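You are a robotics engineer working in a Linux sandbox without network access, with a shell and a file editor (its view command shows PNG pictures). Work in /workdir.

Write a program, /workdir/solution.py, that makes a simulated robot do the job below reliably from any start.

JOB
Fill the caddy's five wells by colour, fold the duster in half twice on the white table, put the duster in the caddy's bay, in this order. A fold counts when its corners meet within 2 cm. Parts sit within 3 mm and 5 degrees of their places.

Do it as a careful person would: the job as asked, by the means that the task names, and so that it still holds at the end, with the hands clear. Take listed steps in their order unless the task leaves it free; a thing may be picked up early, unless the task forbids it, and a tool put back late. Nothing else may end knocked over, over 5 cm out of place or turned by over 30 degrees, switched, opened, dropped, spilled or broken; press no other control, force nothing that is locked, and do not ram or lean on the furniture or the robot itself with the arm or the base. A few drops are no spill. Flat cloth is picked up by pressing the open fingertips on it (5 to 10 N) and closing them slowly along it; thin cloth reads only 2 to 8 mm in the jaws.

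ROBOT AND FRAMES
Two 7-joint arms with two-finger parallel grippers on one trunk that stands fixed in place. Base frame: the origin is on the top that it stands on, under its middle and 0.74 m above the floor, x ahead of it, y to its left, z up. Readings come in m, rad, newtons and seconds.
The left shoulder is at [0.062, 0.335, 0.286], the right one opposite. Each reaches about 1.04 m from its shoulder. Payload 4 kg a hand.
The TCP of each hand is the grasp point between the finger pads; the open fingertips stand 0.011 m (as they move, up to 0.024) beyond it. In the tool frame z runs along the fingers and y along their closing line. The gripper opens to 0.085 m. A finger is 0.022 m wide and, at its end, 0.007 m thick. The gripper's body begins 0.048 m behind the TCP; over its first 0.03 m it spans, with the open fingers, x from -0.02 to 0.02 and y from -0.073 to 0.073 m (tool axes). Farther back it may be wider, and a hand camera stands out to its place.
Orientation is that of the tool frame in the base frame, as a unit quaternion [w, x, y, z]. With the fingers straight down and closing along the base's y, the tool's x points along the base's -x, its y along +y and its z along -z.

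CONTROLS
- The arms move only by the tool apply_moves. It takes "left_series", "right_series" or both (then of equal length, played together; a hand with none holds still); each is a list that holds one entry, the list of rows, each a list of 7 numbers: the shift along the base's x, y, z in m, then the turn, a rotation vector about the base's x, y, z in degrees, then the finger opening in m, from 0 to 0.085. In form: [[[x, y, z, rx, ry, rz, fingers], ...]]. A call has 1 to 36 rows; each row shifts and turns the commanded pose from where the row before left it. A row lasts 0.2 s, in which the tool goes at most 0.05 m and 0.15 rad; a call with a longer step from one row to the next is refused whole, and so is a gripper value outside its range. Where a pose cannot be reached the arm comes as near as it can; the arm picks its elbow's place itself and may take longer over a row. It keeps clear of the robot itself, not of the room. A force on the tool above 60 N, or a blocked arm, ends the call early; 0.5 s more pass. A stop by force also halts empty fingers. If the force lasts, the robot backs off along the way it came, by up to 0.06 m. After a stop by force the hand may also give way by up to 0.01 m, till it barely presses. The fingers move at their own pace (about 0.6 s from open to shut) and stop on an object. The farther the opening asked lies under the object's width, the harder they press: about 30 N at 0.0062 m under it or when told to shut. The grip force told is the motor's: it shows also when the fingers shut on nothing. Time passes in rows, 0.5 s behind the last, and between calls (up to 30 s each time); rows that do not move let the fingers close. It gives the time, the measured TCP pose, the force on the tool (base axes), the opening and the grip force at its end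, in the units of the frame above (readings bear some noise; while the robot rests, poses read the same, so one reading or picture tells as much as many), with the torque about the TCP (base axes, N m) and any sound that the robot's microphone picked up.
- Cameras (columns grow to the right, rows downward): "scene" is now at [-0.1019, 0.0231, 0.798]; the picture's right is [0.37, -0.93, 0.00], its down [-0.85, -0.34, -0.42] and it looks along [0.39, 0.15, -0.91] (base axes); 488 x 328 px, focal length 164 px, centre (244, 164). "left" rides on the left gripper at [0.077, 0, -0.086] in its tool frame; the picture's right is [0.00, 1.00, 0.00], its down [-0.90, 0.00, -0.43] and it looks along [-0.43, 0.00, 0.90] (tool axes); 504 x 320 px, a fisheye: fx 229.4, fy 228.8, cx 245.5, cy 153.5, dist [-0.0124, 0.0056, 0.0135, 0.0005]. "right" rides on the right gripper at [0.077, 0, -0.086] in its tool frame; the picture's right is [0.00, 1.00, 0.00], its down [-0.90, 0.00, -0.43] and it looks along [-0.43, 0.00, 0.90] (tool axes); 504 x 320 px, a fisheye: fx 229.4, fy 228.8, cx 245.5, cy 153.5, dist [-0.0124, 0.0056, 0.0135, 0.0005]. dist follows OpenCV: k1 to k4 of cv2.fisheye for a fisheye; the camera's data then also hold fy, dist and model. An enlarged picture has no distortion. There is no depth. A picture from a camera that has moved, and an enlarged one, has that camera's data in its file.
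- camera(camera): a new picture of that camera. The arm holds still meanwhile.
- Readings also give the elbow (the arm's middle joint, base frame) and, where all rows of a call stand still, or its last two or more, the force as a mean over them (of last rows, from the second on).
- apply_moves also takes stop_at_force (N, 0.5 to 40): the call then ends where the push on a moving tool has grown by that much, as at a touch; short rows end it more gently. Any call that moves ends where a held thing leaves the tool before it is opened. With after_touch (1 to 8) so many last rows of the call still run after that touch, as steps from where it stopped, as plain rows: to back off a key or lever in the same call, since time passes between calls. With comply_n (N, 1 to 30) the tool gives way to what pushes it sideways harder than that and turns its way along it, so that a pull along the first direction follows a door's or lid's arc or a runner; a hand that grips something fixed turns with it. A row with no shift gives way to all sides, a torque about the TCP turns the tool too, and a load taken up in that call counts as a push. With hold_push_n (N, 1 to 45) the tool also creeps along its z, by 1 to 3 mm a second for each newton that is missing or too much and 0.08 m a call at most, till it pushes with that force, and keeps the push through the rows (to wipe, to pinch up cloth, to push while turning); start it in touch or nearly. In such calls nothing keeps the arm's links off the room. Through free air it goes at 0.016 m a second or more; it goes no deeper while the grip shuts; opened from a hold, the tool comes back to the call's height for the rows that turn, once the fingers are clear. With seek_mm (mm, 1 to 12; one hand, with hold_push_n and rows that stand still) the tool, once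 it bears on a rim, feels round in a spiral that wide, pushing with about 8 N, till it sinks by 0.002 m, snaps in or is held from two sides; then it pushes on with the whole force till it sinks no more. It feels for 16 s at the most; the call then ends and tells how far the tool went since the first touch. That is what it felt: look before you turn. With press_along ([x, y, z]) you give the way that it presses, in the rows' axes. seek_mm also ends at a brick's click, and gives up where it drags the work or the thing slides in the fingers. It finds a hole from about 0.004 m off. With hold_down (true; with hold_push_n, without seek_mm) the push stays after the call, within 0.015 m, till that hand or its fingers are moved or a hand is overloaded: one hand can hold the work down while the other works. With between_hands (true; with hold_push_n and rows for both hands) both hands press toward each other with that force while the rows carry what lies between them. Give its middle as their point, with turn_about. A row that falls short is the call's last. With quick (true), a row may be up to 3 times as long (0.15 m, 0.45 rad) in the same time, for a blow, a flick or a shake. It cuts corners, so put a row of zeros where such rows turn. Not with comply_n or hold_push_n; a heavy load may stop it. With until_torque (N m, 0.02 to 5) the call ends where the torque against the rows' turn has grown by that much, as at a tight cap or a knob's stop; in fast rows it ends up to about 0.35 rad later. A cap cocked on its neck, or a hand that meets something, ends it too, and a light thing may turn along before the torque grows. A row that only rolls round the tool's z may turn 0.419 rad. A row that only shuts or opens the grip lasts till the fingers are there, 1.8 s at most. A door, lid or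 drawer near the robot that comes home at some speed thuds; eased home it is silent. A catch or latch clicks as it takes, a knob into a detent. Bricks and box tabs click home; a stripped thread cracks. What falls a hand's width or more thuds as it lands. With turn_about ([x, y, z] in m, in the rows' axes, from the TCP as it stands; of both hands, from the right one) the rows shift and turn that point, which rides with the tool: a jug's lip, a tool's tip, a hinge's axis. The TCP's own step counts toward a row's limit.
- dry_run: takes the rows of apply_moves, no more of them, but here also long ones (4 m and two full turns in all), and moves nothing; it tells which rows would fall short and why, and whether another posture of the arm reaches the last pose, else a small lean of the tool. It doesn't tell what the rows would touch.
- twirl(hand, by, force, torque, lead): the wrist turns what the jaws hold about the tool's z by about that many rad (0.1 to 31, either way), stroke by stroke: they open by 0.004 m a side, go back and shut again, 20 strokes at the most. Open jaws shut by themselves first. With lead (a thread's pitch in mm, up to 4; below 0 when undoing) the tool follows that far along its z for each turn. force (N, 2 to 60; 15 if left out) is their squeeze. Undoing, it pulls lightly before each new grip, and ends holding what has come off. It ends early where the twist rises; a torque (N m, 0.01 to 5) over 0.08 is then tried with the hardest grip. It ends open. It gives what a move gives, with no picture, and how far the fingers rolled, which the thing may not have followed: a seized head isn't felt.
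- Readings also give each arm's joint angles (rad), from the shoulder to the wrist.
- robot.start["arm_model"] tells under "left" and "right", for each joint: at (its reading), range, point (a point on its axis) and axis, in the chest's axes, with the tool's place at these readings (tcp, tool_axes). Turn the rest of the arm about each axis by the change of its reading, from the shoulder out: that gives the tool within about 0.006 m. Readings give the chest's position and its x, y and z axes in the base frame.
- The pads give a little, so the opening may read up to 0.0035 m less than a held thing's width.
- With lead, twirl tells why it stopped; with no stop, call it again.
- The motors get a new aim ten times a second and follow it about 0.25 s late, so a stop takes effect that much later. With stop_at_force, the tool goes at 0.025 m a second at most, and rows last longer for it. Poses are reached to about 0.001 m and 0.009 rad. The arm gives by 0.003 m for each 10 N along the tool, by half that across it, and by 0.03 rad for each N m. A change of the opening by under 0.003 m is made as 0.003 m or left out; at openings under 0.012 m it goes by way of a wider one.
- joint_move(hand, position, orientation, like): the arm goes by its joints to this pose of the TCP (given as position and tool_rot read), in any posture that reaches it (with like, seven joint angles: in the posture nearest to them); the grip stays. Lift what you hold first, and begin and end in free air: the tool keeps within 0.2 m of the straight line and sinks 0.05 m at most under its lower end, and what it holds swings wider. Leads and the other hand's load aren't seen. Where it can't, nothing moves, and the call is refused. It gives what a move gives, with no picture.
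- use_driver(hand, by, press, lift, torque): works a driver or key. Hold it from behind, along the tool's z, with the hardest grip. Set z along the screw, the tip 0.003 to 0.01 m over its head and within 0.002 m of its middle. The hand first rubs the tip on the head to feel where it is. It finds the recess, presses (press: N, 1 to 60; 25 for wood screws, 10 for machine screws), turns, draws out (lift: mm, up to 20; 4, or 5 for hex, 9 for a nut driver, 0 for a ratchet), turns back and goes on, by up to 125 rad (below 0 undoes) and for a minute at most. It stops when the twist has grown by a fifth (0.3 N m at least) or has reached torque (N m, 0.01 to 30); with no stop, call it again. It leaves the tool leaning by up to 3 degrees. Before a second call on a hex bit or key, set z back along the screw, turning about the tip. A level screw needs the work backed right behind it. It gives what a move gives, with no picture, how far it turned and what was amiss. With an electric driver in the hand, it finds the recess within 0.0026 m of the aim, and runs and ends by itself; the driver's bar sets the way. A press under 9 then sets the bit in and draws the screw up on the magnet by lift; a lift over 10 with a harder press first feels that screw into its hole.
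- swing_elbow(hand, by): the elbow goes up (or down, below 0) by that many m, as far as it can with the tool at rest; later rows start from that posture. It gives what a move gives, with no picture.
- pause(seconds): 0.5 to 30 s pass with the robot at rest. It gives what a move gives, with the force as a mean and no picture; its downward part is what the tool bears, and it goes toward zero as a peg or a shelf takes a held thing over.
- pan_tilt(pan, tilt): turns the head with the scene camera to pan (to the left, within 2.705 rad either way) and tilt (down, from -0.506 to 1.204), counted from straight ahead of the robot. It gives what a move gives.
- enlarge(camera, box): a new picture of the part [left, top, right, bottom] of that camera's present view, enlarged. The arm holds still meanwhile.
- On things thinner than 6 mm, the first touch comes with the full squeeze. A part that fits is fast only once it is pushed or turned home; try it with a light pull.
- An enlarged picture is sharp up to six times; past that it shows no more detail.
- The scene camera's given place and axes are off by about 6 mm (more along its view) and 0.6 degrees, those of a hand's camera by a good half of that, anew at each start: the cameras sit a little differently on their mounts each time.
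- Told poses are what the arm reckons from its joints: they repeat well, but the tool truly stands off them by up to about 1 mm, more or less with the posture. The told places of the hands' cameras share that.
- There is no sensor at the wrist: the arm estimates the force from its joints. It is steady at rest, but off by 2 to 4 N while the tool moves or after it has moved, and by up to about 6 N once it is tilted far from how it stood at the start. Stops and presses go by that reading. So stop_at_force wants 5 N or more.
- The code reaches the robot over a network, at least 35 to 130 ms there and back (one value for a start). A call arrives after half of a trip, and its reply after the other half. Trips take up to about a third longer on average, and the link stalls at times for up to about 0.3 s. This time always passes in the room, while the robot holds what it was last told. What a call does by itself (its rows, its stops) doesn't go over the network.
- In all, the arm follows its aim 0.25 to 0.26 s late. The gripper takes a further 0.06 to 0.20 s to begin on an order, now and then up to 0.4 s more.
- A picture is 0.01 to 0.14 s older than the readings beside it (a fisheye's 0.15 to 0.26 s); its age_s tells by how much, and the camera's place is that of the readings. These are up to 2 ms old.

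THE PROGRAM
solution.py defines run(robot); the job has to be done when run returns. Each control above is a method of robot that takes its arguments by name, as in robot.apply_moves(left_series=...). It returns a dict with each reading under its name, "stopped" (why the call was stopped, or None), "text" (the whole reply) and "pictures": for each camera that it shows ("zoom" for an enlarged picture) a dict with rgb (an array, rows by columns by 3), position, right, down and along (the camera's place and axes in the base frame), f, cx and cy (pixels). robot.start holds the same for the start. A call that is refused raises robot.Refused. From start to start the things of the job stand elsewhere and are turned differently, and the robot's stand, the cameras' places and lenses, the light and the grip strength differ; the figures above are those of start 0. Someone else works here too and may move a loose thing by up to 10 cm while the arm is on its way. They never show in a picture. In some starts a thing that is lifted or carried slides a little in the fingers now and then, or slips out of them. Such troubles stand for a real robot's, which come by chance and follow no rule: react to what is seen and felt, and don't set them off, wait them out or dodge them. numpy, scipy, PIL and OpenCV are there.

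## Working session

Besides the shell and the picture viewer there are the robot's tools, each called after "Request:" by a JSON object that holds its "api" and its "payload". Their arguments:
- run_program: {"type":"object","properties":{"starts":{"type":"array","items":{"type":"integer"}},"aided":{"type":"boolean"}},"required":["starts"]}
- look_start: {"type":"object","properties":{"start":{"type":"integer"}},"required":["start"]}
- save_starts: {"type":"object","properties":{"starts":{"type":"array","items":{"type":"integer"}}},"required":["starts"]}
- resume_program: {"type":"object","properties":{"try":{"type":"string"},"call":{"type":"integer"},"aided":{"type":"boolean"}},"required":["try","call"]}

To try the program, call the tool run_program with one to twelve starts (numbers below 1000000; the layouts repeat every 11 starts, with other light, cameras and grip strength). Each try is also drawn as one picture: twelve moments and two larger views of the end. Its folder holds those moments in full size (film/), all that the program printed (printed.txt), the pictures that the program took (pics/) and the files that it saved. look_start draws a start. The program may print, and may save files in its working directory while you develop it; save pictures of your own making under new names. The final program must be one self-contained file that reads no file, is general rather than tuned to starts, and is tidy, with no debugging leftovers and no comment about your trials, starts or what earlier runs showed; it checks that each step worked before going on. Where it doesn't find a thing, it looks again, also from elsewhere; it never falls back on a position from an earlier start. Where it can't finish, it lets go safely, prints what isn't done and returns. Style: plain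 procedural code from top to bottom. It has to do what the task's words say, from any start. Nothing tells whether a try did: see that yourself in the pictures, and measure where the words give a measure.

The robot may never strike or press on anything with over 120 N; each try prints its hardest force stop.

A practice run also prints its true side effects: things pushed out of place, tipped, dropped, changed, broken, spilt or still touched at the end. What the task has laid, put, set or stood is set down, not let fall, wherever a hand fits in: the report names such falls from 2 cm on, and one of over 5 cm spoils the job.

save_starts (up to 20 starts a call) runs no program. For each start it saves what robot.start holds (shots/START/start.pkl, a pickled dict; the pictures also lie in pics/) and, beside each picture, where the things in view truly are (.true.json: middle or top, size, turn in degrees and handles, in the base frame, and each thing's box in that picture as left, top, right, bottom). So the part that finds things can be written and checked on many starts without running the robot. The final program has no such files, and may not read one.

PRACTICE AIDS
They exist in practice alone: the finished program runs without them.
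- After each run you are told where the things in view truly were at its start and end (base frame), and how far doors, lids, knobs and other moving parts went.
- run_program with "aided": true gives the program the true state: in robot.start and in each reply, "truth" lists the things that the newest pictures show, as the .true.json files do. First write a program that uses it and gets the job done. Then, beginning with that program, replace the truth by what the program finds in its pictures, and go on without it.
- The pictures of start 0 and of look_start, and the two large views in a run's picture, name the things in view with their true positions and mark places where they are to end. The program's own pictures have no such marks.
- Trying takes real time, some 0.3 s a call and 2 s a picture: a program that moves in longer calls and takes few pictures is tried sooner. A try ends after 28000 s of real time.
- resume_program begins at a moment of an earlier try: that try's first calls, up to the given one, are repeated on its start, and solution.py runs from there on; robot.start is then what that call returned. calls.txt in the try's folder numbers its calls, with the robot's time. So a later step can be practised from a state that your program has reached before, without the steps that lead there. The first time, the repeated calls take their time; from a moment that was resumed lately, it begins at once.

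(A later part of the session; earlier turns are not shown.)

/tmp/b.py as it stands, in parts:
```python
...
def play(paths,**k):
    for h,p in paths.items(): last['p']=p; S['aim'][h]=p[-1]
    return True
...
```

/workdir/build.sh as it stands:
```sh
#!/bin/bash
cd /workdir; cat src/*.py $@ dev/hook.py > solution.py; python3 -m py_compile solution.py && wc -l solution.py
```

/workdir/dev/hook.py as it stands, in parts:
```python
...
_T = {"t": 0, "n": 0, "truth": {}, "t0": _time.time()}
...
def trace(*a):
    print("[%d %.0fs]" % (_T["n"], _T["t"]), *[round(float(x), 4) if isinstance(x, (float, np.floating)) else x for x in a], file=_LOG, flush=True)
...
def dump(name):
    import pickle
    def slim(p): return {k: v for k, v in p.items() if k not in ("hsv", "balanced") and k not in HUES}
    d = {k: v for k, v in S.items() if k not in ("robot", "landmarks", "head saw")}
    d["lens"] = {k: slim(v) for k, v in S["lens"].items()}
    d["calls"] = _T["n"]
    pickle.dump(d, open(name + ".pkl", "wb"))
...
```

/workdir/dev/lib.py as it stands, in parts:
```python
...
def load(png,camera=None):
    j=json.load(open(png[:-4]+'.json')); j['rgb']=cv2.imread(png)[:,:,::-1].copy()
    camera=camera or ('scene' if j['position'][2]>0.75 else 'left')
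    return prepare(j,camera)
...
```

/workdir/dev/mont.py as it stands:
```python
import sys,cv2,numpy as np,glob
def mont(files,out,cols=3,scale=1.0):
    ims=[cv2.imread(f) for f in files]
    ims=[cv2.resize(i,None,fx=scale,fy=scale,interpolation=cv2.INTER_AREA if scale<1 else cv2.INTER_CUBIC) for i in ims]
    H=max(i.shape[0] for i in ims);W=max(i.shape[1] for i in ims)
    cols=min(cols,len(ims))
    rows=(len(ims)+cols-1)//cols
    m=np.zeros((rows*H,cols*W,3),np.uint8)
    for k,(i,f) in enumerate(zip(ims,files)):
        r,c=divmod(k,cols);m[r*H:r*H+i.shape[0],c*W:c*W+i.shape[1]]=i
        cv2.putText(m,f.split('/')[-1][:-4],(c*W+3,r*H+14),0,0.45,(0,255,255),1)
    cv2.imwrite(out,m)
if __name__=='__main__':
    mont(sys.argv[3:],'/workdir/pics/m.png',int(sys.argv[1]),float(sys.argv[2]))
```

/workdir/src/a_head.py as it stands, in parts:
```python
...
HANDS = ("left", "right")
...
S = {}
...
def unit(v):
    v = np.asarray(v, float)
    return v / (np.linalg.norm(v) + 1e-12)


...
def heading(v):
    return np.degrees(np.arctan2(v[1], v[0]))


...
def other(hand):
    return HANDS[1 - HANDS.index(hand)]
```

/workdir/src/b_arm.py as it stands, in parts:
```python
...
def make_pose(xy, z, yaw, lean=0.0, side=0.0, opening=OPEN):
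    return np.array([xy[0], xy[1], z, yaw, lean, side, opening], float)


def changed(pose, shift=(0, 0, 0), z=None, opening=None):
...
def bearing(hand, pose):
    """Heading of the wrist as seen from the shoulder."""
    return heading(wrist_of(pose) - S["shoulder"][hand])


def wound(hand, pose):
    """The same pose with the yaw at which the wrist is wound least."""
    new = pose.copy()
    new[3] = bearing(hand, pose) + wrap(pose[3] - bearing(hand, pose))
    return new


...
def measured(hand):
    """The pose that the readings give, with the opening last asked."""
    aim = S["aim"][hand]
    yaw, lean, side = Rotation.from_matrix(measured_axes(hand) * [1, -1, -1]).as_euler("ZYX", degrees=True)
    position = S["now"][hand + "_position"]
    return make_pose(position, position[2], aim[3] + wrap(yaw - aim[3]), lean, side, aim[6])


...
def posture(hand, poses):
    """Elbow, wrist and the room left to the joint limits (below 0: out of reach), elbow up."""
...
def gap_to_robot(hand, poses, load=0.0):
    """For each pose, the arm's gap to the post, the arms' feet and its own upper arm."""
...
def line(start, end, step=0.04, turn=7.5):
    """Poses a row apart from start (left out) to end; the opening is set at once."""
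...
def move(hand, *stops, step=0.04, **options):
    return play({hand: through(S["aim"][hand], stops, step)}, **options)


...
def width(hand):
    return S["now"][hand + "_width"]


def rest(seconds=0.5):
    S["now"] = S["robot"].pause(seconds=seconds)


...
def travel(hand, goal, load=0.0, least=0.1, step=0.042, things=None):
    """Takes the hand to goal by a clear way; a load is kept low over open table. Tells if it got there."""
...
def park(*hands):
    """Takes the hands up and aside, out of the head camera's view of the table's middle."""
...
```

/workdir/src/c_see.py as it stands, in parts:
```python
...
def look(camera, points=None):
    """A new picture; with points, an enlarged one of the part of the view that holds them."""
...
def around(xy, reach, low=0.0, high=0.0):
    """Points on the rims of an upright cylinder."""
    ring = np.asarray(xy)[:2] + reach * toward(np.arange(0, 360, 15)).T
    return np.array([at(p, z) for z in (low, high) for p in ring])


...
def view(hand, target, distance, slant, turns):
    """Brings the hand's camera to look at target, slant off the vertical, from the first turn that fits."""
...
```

```bash
cd /workdir && cat > dev/resume.py <<'E'

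# ---- practice only: go on from a saved state
def restore(robot):
    import glob, pickle
    for f in sorted(glob.glob("/workdir/runs/*/*.pkl"), reverse=True):
        try: d = pickle.load(open(f, "rb"))
        except Exception: continue
        n = d.get("now")
        if n and abs(n["time_s"] - robot.start["time_s"]) < 0.3 and all(np.allclose(n[h + "_position"], robot.start[h + "_position"], atol=0.002) for h in HANDS):
            S.clear(); S.update(d); S["robot"] = robot; S["now"] = robot.start
            _T["n"] = d["calls"]; trace("restored", f)
            return
    raise RuntimeError("no state at %s" % robot.start["time_s"])
def run(robot):
    restore(robot)
    try:
        experiment()
    except Stuck as trouble:
        print("Not done:", trouble)
def true_corners():
    return np.array(_T["truth"]["duster"]["own_corners"])
def shot(tag, camera="scene", points=None):
    if points is None and camera == "scene": points = [[x, y, 0] for x in (0.03, 0.5) for y in (-0.33, 0.33)]
    pic = look(camera, points)
    _T["k"] = _T.get("k", 0) + 1
    cv2.imwrite("s%02d_%s.png" % (_T["k"], tag), pic["rgb"][:, :, ::-1])
    t = _T["truth"].get("duster", {})
    trace("shot", _T["k"], tag, t.get("own_corners"), t.get("lies_open"), t.get("top_z"))
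    import pickle
    pickle.dump((tag, {k: v for k, v in pic.items() if k not in ("hsv", "balanced")}, t, S["white"].get(camera)), open("s%02d.pk" % _T["k"], "wb"))
    return pic
E
cat > dev/c1.py <<'E'

def leaned(hand, xy, z, yaw, opening=0.0, sides=(0,)):
    for lean, side in sorted(itertools.product((0, 10, -10, 20, -20, 30, -30), sides), key=lambda a: np.hypot(*a)):
        pose = wound(hand, make_pose(xy, z, yaw, lean, side, opening))
        if posture(hand, pose)[2].min() > 0.05 and gap_to_robot(hand, pose).min() > 0.01: return pose
def pinch(hand, xy, closing, opening=0.04, force=7):
    poses = [p for p in (leaned(hand, xy, 0.03, closing + s, opening) for s in (90, -90)) if p is not None]
    pose = min(poses, key=lambda p: abs(p[4]) + 0.1 * abs(p[3] - bearing(hand, p)))
    assert travel(hand, changed(pose, z=0.1), things=S["tall"])
    move(hand, changed(pose, z=0.045))
    move(hand, changed(pose, z=0.012), step=0.004, stop_at_force=5)
    z0 = measured(hand)[2]
    play({hand: np.array([changed(S["aim"][hand], opening=o) for o in np.linspace(opening, 0, 5)])}, hold_push_n=force, press_along=[0, 0, -1])
    trace("pinch", hand, pose, z0, measured(hand)[2], width(hand))
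def experiment():
    near = S["near"]; far = other(near); s = 1 if near == "left" else -1
    S["heap"] = np.zeros((0, 4))
    shot("start"); c = true_corners(); mid = np.array(_T["truth"]["duster"]["centre"])
    view(far, mid, 0.25, 5, (0, 30, -30)); shot("top", far, around(mid, 0.14))
    k = 3; d = unit((mid - c[k])[:2])
    pinch(far, c[k][:2] + 0.02 * d, heading(d) + 90)
    now = S["aim"][far]
    move(far, changed(now, z=0.06)); shot("inhand", far)
    up = leaned(far, (0.27, 0.0), 0.45, now[3])
    move(far, changed(now, z=0.2), up); rest(1); shot("hang"); 
    p = wound(near, make_pose((0.33, 0.3 * s), 0.2, -90 * s, -30))
    if travel(near, p, things=S["tall"]): rest(); shot("side", near)
    park(near)
    move(far, leaned(far, (0.27, 0.12 * s), 0.44, now[3]), leaned(far, (0.27, 0.12 * s), 0.38, now[3]), leaned(far, (0.27, -0.2 * s), 0.05, now[3]), step=0.03)
    rest(); shot("laid")
    mid = np.array(_T["truth"]["duster"]["centre"]); c = true_corners()
    p = wound(near, make_pose((0.27, 0.16 * s), 0.2, -90 * s, -10))
    if travel(near, p, things=S["tall"]): rest(); shot("top", near); shot("topz", near, around(mid, 0.15))
E
./build.sh dev/resume.py dev/c1.py; tail -1 runs/010_start7/calls.txt runs/010_start10/calls.txt runs/010_start4/calls.txt 2>/dev/null || for s in 7 10 4; do tail -n 1 runs/010_start$s/calls.txt; done
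```

```text
1454 solution.py
196 256.4 s apply_moves
170 230.3 s joint_move
165 222.3 s apply_moves
```

Request:
{"api": "resume_program", "payload": {"try": "010_start7", "call": 196, "aided": true}}

```text
start 7: the program crashed; ended at 260 s after 0 calls; force stops 0; side effects: none; picture: runs/011_start7/film.png
truly, at the start (base frame, m): glue stick middle [0.264, -0.217, 0.046], turned 178.0 degrees; oil bottle middle [0.276, -0.042, 0.044], turned 107.0 degrees; nozzle tube middle [0.12, -0.145, 0.031], turned 101.0 degrees; paste bottle middle [0.344, -0.031, 0.035], turned 20.0 degrees; grease pot middle [0.243, -0.106, 0.025], turned -117.0 degrees; duster middle [0.244, 0.222, 0.019], its own corners [[0.285, 0.235, 0.001], [0.192, 0.279, 0.001], [0.274, 0.278, 0.025], [0.281, 0.085, 0.001]], 21% lying open; white table top [0.09, 0.2, 0.0], turned -90.0 degrees; caddy's bay top [0.273, 0.525, 0.004], turned -90.0 degrees; care caddy middle [0.24, 0.525, 0.011], turned 90.0 degrees
truly, at the end (base frame, m): oil bottle middle [0.135, 0.48, 0.048], turned 167.0 degrees; paste bottle middle [0.135, 0.561, 0.039], turned 162.0 degrees; grease pot middle [0.237, -0.111, 0.025], turned -87.0 degrees; duster middle [0.244, 0.222, 0.019], its own corners [[0.285, 0.235, 0.001], [0.192, 0.279, 0.001], [0.274, 0.278, 0.025], [0.281, 0.085, 0.001]], 21% lying open; white table top [0.09, 0.2, 0.0], turned -90.0 degrees; caddy's bay top [0.273, 0.525, 0.004], turned -90.0 degrees; care caddy middle [0.24, 0.525, 0.011], turned 90.0 degrees
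Traceback (most recent call last):
  File "solution.py", line 1451, in run
    _run(_Robot(robot))
    ~~~~^^^^^^^^^^^^^^^
  File "solution.py", line 1354, in run
    restore(robot)
    ~~~~~~~^^^^^^^
  File "solution.py", line 1352, in restore
    raise RuntimeError("no state at %s" % robot.start["time_s"])
RuntimeError: no state at 259.6

During handling of the above exception, another exception occurred:

Traceback (most recent call last):
  File "solution.py", line 1453, in run
    dump("end")
    ~~~~^^^^^^^
  File "solution.py", line 1445, in dump
    d["lens"] = {k: slim(v) for k, v in S["lens"].items()}
                                        ~^^^^^^^^
KeyError: 'lens'
```

Request:
{"api": "resume_program", "payload": {"try": "010_start4", "call": 165, "aided": true}}

```text
start 4: the program crashed; ended at 221 s after 0 calls; force stops 0; side effects: none; picture: runs/012_start4/film.png
truly, at the start (base frame, m): glue stick middle [0.225, -0.04, 0.046], turned -166.0 degrees; oil bottle middle [0.364, 0.069, 0.044], turned -101.0 degrees; nozzle tube middle [0.066, -0.2, 0.031], turned 100.0 degrees; paste bottle middle [0.392, -0.232, 0.035], turned -137.0 degrees; grease pot middle [0.186, 0.043, 0.025], turned 23.0 degrees; duster middle [0.295, 0.25, 0.021], its own corners [[0.33, 0.265, 0.001], [0.254, 0.355, 0.001], [0.351, 0.279, 0.001], [0.233, 0.133, 0.001]], 24% lying open; white table top [0.14, 0.25, 0.0], turned -90.0 degrees; caddy's bay top [0.323, 0.575, 0.004], turned -90.0 degrees; care caddy middle [0.29, 0.575, 0.011], turned 90.0 degrees
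truly, at the end (base frame, m): glue stick middle [0.189, 0.484, 0.05], turned -10.0 degrees; oil bottle middle [0.189, 0.527, 0.048], turned -32.0 degrees; paste bottle middle [0.188, 0.609, 0.039], turned -48.0 degrees; grease pot middle [0.188, 0.655, 0.029], turned 134.0 degrees; duster middle [0.295, 0.25, 0.021], its own corners [[0.33, 0.265, 0.001], [0.254, 0.355, 0.001], [0.351, 0.279, 0.001], [0.233, 0.133, 0.001]], 24% lying open; white table top [0.14, 0.25, 0.0], turned -90.0 degrees; caddy's bay top [0.325, 0.573, 0.004], turned -90.0 degrees; care caddy middle [0.293, 0.573, 0.011], turned 90.0 degrees
Traceback (most recent call last):
  File "solution.py", line 1451, in run
    _run(_Robot(robot))
    ~~~~^^^^^^^^^^^^^^^
  File "solution.py", line 1354, in run
    restore(robot)
    ~~~~~~~^^^^^^^
  File "solution.py", line 1352, in restore
    raise RuntimeError("no state at %s" % robot.start["time_s"])
RuntimeError: no state at 221.1

During handling of the above exception, another exception occurred:

Traceback (most recent call last):
  File "solution.py", line 1453, in run
    dump("end")
    ~~~~^^^^^^^
  File "solution.py", line 1445, in dump
    d["lens"] = {k: slim(v) for k, v in S["lens"].items()}
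                                        ~^^^^^^^^
KeyError: 'lens'
```

```bash
cd /workdir && python3 - <<'E'
s=open('dev/resume.py').read()
s=s.replace('''sorted(glob.glob("/workdir/runs/*/*.pkl"), reverse=True)''','''["/workdir/runs/" + r for r in open("/workdir/dev/states.txt").read().split()]''').replace('< 0.3 and','< 4 and')
open('dev/resume.py','w').write(s)
E
echo "010_start4/end.pkl 010_start10/end.pkl" > dev/states.txt; ./build.sh dev/resume.py dev/c1.py
```

```text
1454 solution.py
```

Request:
{"api": "resume_program", "payload": {"try": "010_start4", "call": 165, "aided": true}}

```text
start 4: the program ran to its end; ended at 270 s after 29 calls; force stops 0; side effects: none; picture: runs/013_start4/film.png
truly, at the start (base frame, m): glue stick middle [0.225, -0.04, 0.046], turned -166.0 degrees; oil bottle middle [0.364, 0.069, 0.044], turned -101.0 degrees; nozzle tube middle [0.066, -0.2, 0.031], turned 100.0 degrees; paste bottle middle [0.392, -0.232, 0.035], turned -137.0 degrees; grease pot middle [0.186, 0.043, 0.025], turned 23.0 degrees; duster middle [0.295, 0.25, 0.021], its own corners [[0.33, 0.265, 0.001], [0.254, 0.355, 0.001], [0.351, 0.279, 0.001], [0.233, 0.133, 0.001]], 24% lying open; white table top [0.14, 0.25, 0.0], turned -90.0 degrees; caddy's bay top [0.323, 0.575, 0.004], turned -90.0 degrees; care caddy middle [0.29, 0.575, 0.011], turned 90.0 degrees
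truly, at the end (base frame, m): nozzle tube middle [0.189, 0.569, 0.035], turned 159.0 degrees; paste bottle middle [0.188, 0.609, 0.039], turned -48.0 degrees; duster middle [0.295, 0.249, 0.021], its own corners [[0.33, 0.265, 0.001], [0.254, 0.355, 0.001], [0.351, 0.279, 0.001], [0.224, 0.14, 0.001]], 25% lying open; white table top [0.14, 0.25, 0.0], turned -90.0 degrees; caddy's bay top [0.325, 0.573, 0.004], turned -90.0 degrees
```

```bash
cd /workdir && cut -c1-200 runs/013_start4/log.txt; python3 dev/mont.py 3 0.9 runs/013_start4/s0[1-3]*.png
```

```text
[165 221s] restored /workdir/runs/010_start4/end.pkl
[166 221s] shot 1 start [[0.33, 0.265, 0.001], [0.254, 0.355, 0.001], [0.351, 0.279, 0.001], [0.233, 0.133, 0.001]] 0.24 0.057
[170 228s] shot 2 top [[0.33, 0.265, 0.001], [0.254, 0.355, 0.001], [0.351, 0.279, 0.001], [0.233, 0.133, 0.001]] 0.24 0.057
[175 240s] pinch right [ 0.2424  0.1507  0.03   62.0802  0.      0.      0.04  ] 0.0241 0.0255 0.002
[176 241s] STOP apply_moves stopped in row 1 (right hand): the held thing left the tool; the commanded pose is now the measured one
[177 241s] shot 3 inhand [[0.33, 0.265, 0.001], [0.254, 0.355, 0.001], [0.351, 0.279, 0.001], [0.224, 0.14, 0.001]] 0.25 0.056
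[180 246s] shot 4 hang [[0.33, 0.265, 0.001], [0.254, 0.355, 0.001], [0.351, 0.279, 0.001], [0.224, 0.14, 0.001]] 0.25 0.056
[184 252s] shot 5 side [[0.33, 0.265, 0.001], [0.254, 0.355, 0.001], [0.351, 0.279, 0.001], [0.224, 0.14, 0.001]] 0.25 0.056
[189 264s] shot 6 laid [[0.33, 0.265, 0.001], [0.254, 0.355, 0.001], [0.351, 0.279, 0.001], [0.224, 0.14, 0.001]] 0.25 0.056
[193 270s] shot 7 top [[0.33, 0.265, 0.001], [0.254, 0.355, 0.001], [0.351, 0.279, 0.001], [0.224, 0.14, 0.001]] 0.25 0.056
[194 270s] shot 8 topz [[0.33, 0.265, 0.001], [0.254, 0.355, 0.001], [0.351, 0.279, 0.001], [0.224, 0.14, 0.001]] 0.25 0.056
[194 270s] END wall 71.5964 cpu 0.7928
```

View /workdir/pics/m.png

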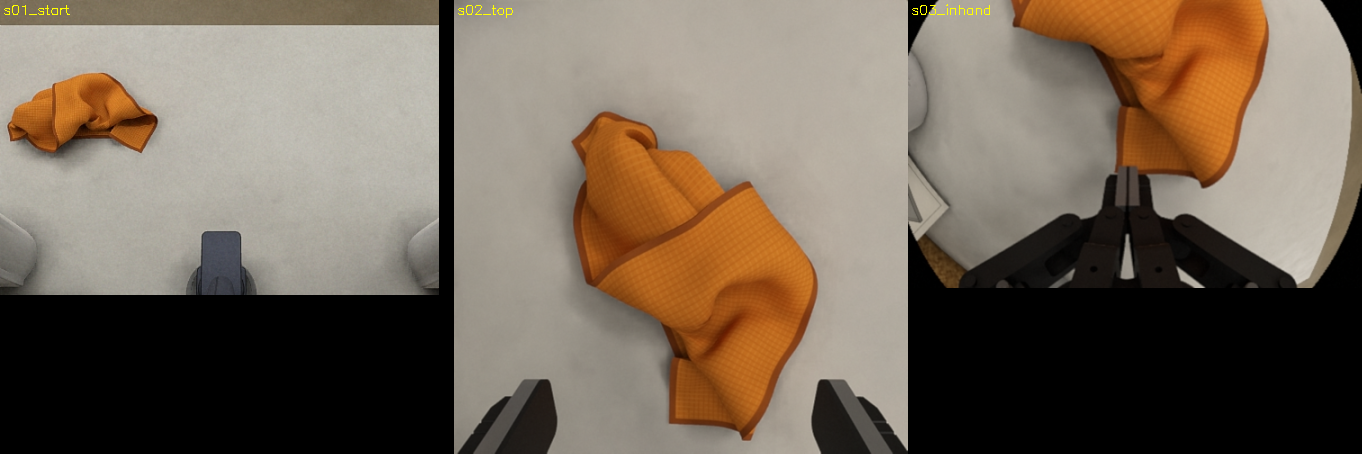

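```bash
cd /workdir && python3 - <<'E'
s=open('dev/c1.py').read()
s=s.replace('''    k = 3; d = unit((mid - c[k])[:2])
    pinch(far, c[k][:2] + 0.02 * d, heading(d) + 90)
    now = S["aim"][far]
    move(far, changed(now, z=0.06)); shot("inhand", far)
''','''    for depth, turn in ((0.025, 0), (0.035, 0), (0.035, 90)):
        c = true_corners()
        k = 3; d = unit((mid - c[k])[:2])
        pinch(far, c[k][:2] + depth * d, heading(d) + turn)
        now = S["aim"][far]
        shot("shut", far, around(now, 0.05, 0, 0.03))
        move(far, changed(now, z=0.06), step=0.01); shot("inhand", far, around(now, 0.05, 0, 0.06)); trace(width(far))
        if width(far) > 0.001: break
''')
open('dev/c1.py','w').write(s)
E
./build.sh dev/resume.py dev/c1.py
```

```text
1458 solution.py
```

Request:
{"api": "resume_program", "payload": {"try": "010_start4", "call": 165, "aided": true}}

```text
start 4: the program ran to its end; ended at 273 s after 30 calls; force stops 0; side effects: ck cloth is still touched; picture: runs/014_start4/film.png
truly, at the start (base frame, m): glue stick middle [0.225, -0.04, 0.046], turned -166.0 degrees; oil bottle middle [0.364, 0.069, 0.044], turned -101.0 degrees; nozzle tube middle [0.066, -0.2, 0.031], turned 100.0 degrees; paste bottle middle [0.392, -0.232, 0.035], turned -137.0 degrees; grease pot middle [0.186, 0.043, 0.025], turned 23.0 degrees; duster middle [0.295, 0.25, 0.021], its own corners [[0.33, 0.265, 0.001], [0.254, 0.355, 0.001], [0.351, 0.279, 0.001], [0.233, 0.133, 0.001]], 24% lying open; white table top [0.14, 0.25, 0.0], turned -90.0 degrees; caddy's bay top [0.323, 0.575, 0.004], turned -90.0 degrees; care caddy middle [0.29, 0.575, 0.011], turned 90.0 degrees
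truly, at the end (base frame, m): nozzle tube middle [0.189, 0.569, 0.035], turned 159.0 degrees; paste bottle middle [0.188, 0.609, 0.039], turned -48.0 degrees; duster middle [0.291, -0.029, 0.015], its own corners [[0.219, 0.034, 0.001], [0.288, 0.139, 0.005], [0.31, -0.012, 0.001], [0.269, -0.209, 0.01]], 38% lying open; white table top [0.14, 0.25, 0.0], turned -90.0 degrees; caddy's bay top [0.325, 0.573, 0.004], turned -90.0 degrees
```

```bash
cd /workdir && cut -c1-200 runs/014_start4/log.txt; python3 dev/mont.py 3 0.85 $(ls runs/014_start4/s*.png | tail -n +3)
```

```text
[165 221s] restored /workdir/runs/010_start4/end.pkl
[166 221s] shot 1 start [[0.33, 0.265, 0.001], [0.254, 0.355, 0.001], [0.351, 0.279, 0.001], [0.233, 0.133, 0.001]] 0.24 0.057
[170 228s] shot 2 top [[0.33, 0.265, 0.001], [0.254, 0.355, 0.001], [0.351, 0.279, 0.001], [0.233, 0.133, 0.001]] 0.24 0.057
[175 242s] pinch right [  0.2447   0.1551   0.03   152.0802   0.       0.       0.04  ] 0.0242 0.0256 0.0028
[176 242s] shot 3 shut [[0.33, 0.265, 0.001], [0.252, 0.353, 0.002], [0.356, 0.277, 0.001], [0.244, 0.143, 0.001]] 0.24 0.057
[178 243s] shot 4 inhand [[0.33, 0.265, 0.001], [0.253, 0.353, 0.002], [0.357, 0.277, 0.001], [0.249, 0.145, 0.021]] 0.24 0.057
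[178 243s] 0.0028
[181 248s] shot 5 hang [[0.248, 0.037, 0.15], [0.307, 0.035, 0.024], [0.276, -0.062, 0.154], [0.273, -0.012, 0.41]] 0.13 0.431
[185 255s] shot 6 side [[0.237, 0.03, 0.15], [0.301, 0.024, 0.022], [0.266, -0.053, 0.154], [0.273, -0.012, 0.41]] 0.14 0.431
[190 267s] shot 7 laid [[0.219, 0.034, 0.001], [0.288, 0.139, 0.005], [0.31, -0.012, 0.001], [0.269, -0.209, 0.01]] 0.38 0.048
[194 273s] shot 8 top [[0.219, 0.034, 0.001], [0.288, 0.139, 0.005], [0.31, -0.012, 0.001], [0.269, -0.209, 0.01]] 0.38 0.048
[195 273s] shot 9 topz [[0.219, 0.034, 0.001], [0.288, 0.139, 0.005], [0.31, -0.012, 0.001], [0.269, -0.209, 0.01]] 0.38 0.048
[195 273s] END wall 98.8446 cpu 0.8452
```

View /workdir/pics/m.png

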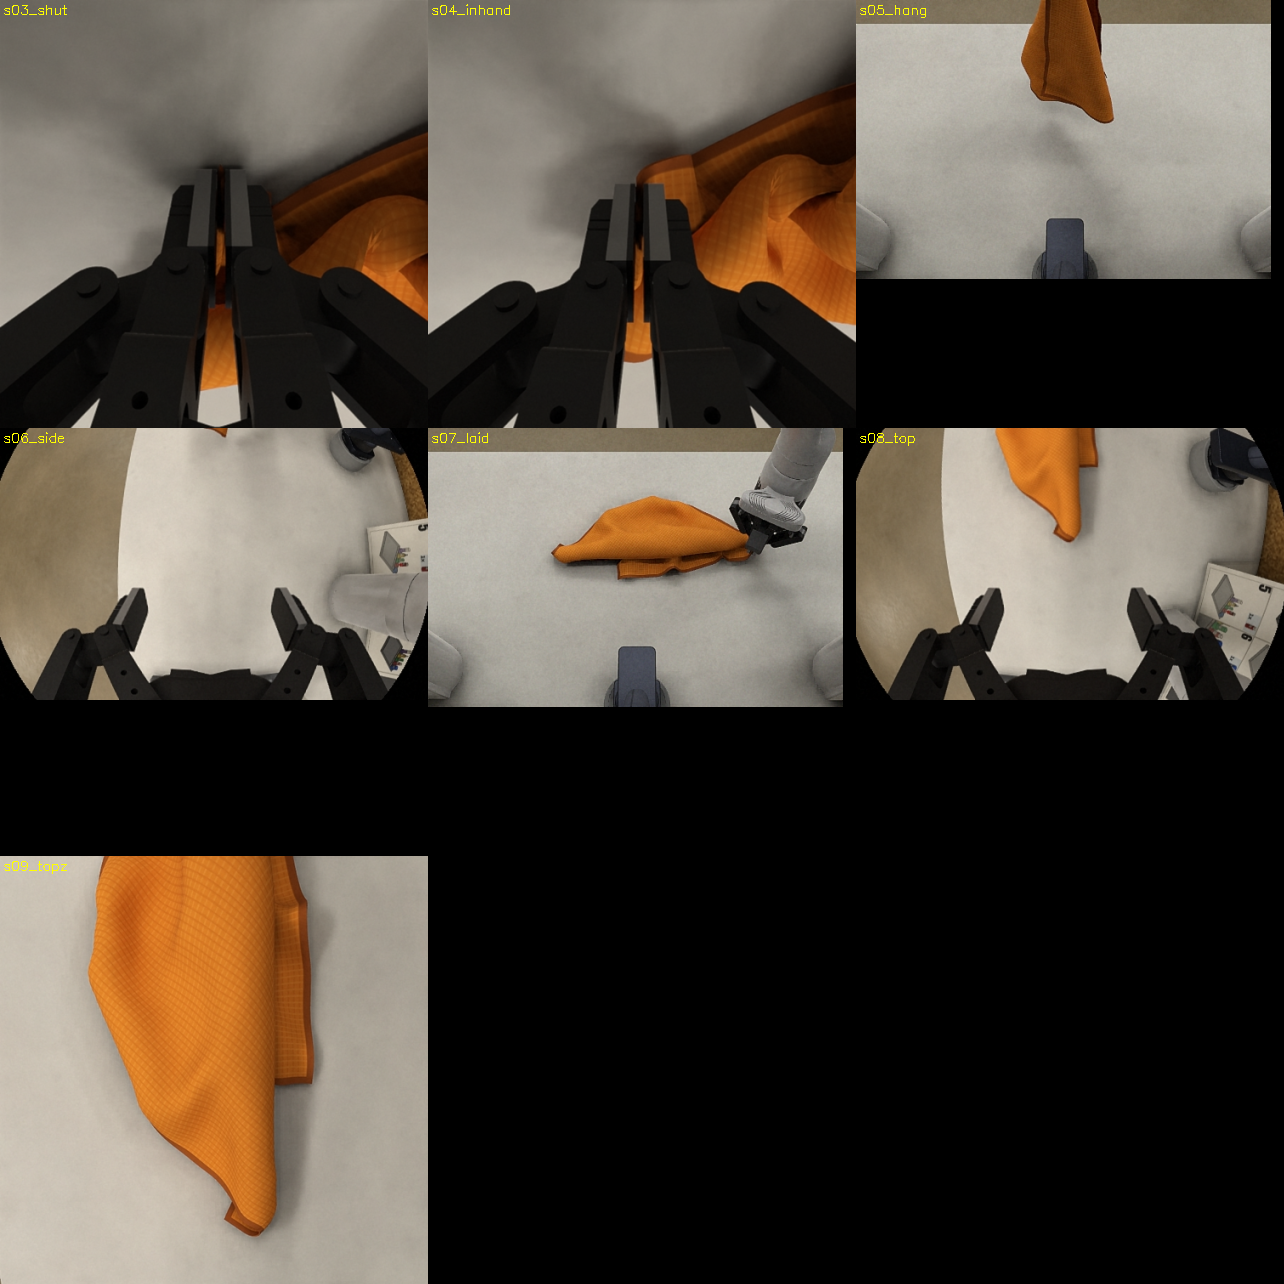

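```bash
cd /workdir && python3 - <<'E'
s=open('dev/c1.py').read()
s=s[:s.index('def experiment')]
s+='''
def both(*stops, step=0.03, **options):
    now = {h: S["aim"][h] for h in HANDS}; paths = {h: [] for h in HANDS}
    for stop in stops:
        n = max(len(line(now[h], stop[h], step)) for h in HANDS)
        for h in HANDS:
            p = np.linspace(now[h], stop[h], n + 1)[1:]; p[:, 6] = stop[h][6]; paths[h].append(p)
        now = stop
    return play({h: np.concatenate(p) for h, p in paths.items()}, **options)
def pair(x, half, z, yaw, lean=0, opening=0.0, side=0):
    return {"left": make_pose((x, half), z, yaw, lean, side, opening), "right": make_pose((x, -half), z, -yaw, lean, -side, opening)}
'''
open('dev/c0.py','w').write(s)
open('dev/c1.py','w').write('''
def experiment():
    shot("start"); c = true_corners()
    pinch("left", c[0][:2] + [0.011, -0.028], 90)
    now = S["aim"]["left"]
    move("left", changed(now, z=0.06), step=0.01); trace(width("left"), S["aim"]); shot("got")
    both({h: changed(S["aim"][h], z=0.2) for h in HANDS}, pair(0.27, 0.12, 0.36, -45))
    rest(); shot("up"); trace(S["now"]["left_force"], S["now"]["right_force"])
    for half in (0.125, 0.13, 0.135):
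        both(pair(0.27, half, 0.36, -45)); rest(); shot("up"); trace(half, S["now"]["left_force"], S["now"]["right_force"], width("left"), width("right"))
    both(pair(0.2, 0.128, 0.36, -45, 10), pair(0.18, 0.128, 0.30, -45, 10), pair(0.37, 0.128, 0.07, -45), pair(0.43, 0.128, 0.03, -45))
    rest(); shot("down")
    both(pair(0.43, 0.128, 0.03, -45, 0, 0.03), pair(0.43, 0.128, 0.15, -45, 0, 0.03))
    park(*HANDS); shot("flat")
''')
E
echo "014_start4/end.pkl" > dev/states.txt; ./build.sh dev/resume.py dev/c0.py dev/c1.py; tail -n 2 runs/014_start4/calls.txt
```

```text
1460 solution.py
194 273.2 s camera
195 273.3 s enlarge
```

```bash
cd /workdir && ls && wc -l src/* dev/*.py && cat build.sh && cat dev/resume.py dev/c0.py dev/c1.py dev/states.txt
```

```text
__pycache__
build.sh
dev
pics
runs
shots
solution.py
src
start0
   45 src/a_head.py
  330 src/b_arm.py
  161 src/c_see.py
  101 src/d_table.py
  300 src/e_find.py
  361 src/f_wells.py
   41 src/z_run.py
   44 dev/base.py
   25 dev/c0.py
   14 dev/c1.py
   25 dev/e1.py
   16 dev/e2.py
   51 dev/hook.py
   22 dev/kin.py
   22 dev/lib.py
   14 dev/mont.py
   10 dev/moves.py
   31 dev/resume.py
   28 dev/t1.py
    9 dev/tp.py
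 1650 total
#!/bin/bash
cd /workdir; cat src/*.py $@ dev/hook.py > solution.py; python3 -m py_compile solution.py && wc -l solution.py

# ---- practice only: go on from a saved state
def restore(robot):
    import glob, pickle
    for f in ["/workdir/runs/" + r for r in open("/workdir/dev/states.txt").read().split()]:
        try: d = pickle.load(open(f, "rb"))
        except Exception: continue
        n = d.get("now")
        if n and abs(n["time_s"] - robot.start["time_s"]) < 4 and all(np.allclose(n[h + "_position"], robot.start[h + "_position"], atol=0.002) for h in HANDS):
            S.clear(); S.update(d); S["robot"] = robot; S["now"] = robot.start
            _T["n"] = d["calls"]; trace("restored", f)
            return
    raise RuntimeError("no state at %s" % robot.start["time_s"])
def run(robot):
    restore(robot)
    try:
        experiment()
    except Stuck as trouble:
        print("Not done:", trouble)
def true_corners():
    return np.array(_T["truth"]["duster"]["own_corners"])
def shot(tag, camera="scene", points=None):
    if points is None and camera == "scene": points = [[x, y, 0] for x in (0.03, 0.5) for y in (-0.33, 0.33)]
    pic = look(camera, points)
    _T["k"] = _T.get("k", 0) + 1
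    cv2.imwrite("s%02d_%s.png" % (_T["k"], tag), pic["rgb"][:, :, ::-1])
    t = _T["truth"].get("duster", {})
    trace("shot", _T["k"], tag, t.get("own_corners"), t.get("lies_open"), t.get("top_z"))
    import pickle
    pickle.dump((tag, {k: v for k, v in pic.items() if k not in ("hsv", "balanced")}, t, S["white"].get(camera)), open("s%02d.pk" % _T["k"], "wb"))
    return pic

def leaned(hand, xy, z, yaw, opening=0.0, sides=(0,)):
    for lean, side in sorted(itertools.product((0, 10, -10, 20, -20, 30, -30), sides), key=lambda a: np.hypot(*a)):
        pose = wound(hand, make_pose(xy, z, yaw, lean, side, opening))
        if posture(hand, pose)[2].min() > 0.05 and gap_to_robot(hand, pose).min() > 0.01: return pose
def pinch(hand, xy, closing, opening=0.04, force=7):
    poses = [p for p in (leaned(hand, xy, 0.03, closing + s, opening) for s in (90, -90)) if p is not None]
    pose = min(poses, key=lambda p: abs(p[4]) + 0.1 * abs(p[3] - bearing(hand, p)))
    assert travel(hand, changed(pose, z=0.1), things=S["tall"])
    move(hand, changed(pose, z=0.045))
    move(hand, changed(pose, z=0.012), step=0.004, stop_at_force=5)
    z0 = measured(hand)[2]
    play({hand: np.array([changed(S["aim"][hand], opening=o) for o in np.linspace(opening, 0, 5)])}, hold_push_n=force, press_along=[0, 0, -1])
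    trace("pinch", hand, pose, z0, measured(hand)[2], width(hand))

def both(*stops, step=0.03, **options):
    now = {h: S["aim"][h] for h in HANDS}; paths = {h: [] for h in HANDS}
    for stop in stops:
        n = max(len(line(now[h], stop[h], step)) for h in HANDS)
        for h in HANDS:
            p = np.linspace(now[h], stop[h], n + 1)[1:]; p[:, 6] = stop[h][6]; paths[h].append(p)
        now = stop
    return play({h: np.concatenate(p) for h, p in paths.items()}, **options)
def pair(x, half, z, yaw, lean=0, opening=0.0, side=0):
    return {"left": make_pose((x, half), z, yaw, lean, side, opening), "right": make_pose((x, -half), z, -yaw, lean, -side, opening)}

def experiment():
    shot("start"); c = true_corners()
    pinch("left", c[0][:2] + [0.011, -0.028], 90)
    now = S["aim"]["left"]
    move("left", changed(now, z=0.06), step=0.01); trace(width("left"), S["aim"]); shot("got")
    both({h: changed(S["aim"][h], z=0.2) for h in HANDS}, pair(0.27, 0.12, 0.36, -45))
    rest(); shot("up"); trace(S["now"]["left_force"], S["now"]["right_force"])
    for half in (0.125, 0.13, 0.135):
        both(pair(0.27, half, 0.36, -45)); rest(); shot("up"); trace(half, S["now"]["left_force"], S["now"]["right_force"], width("left"), width("right"))
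    both(pair(0.2, 0.128, 0.36, -45, 10), pair(0.18, 0.128, 0.30, -45, 10), pair(0.37, 0.128, 0.07, -45), pair(0.43, 0.128, 0.03, -45))
    rest(); shot("down")
    both(pair(0.43, 0.128, 0.03, -45, 0, 0.03), pair(0.43, 0.128, 0.15, -45, 0, 0.03))
    park(*HANDS); shot("flat")
014_start4/end.pkl
```

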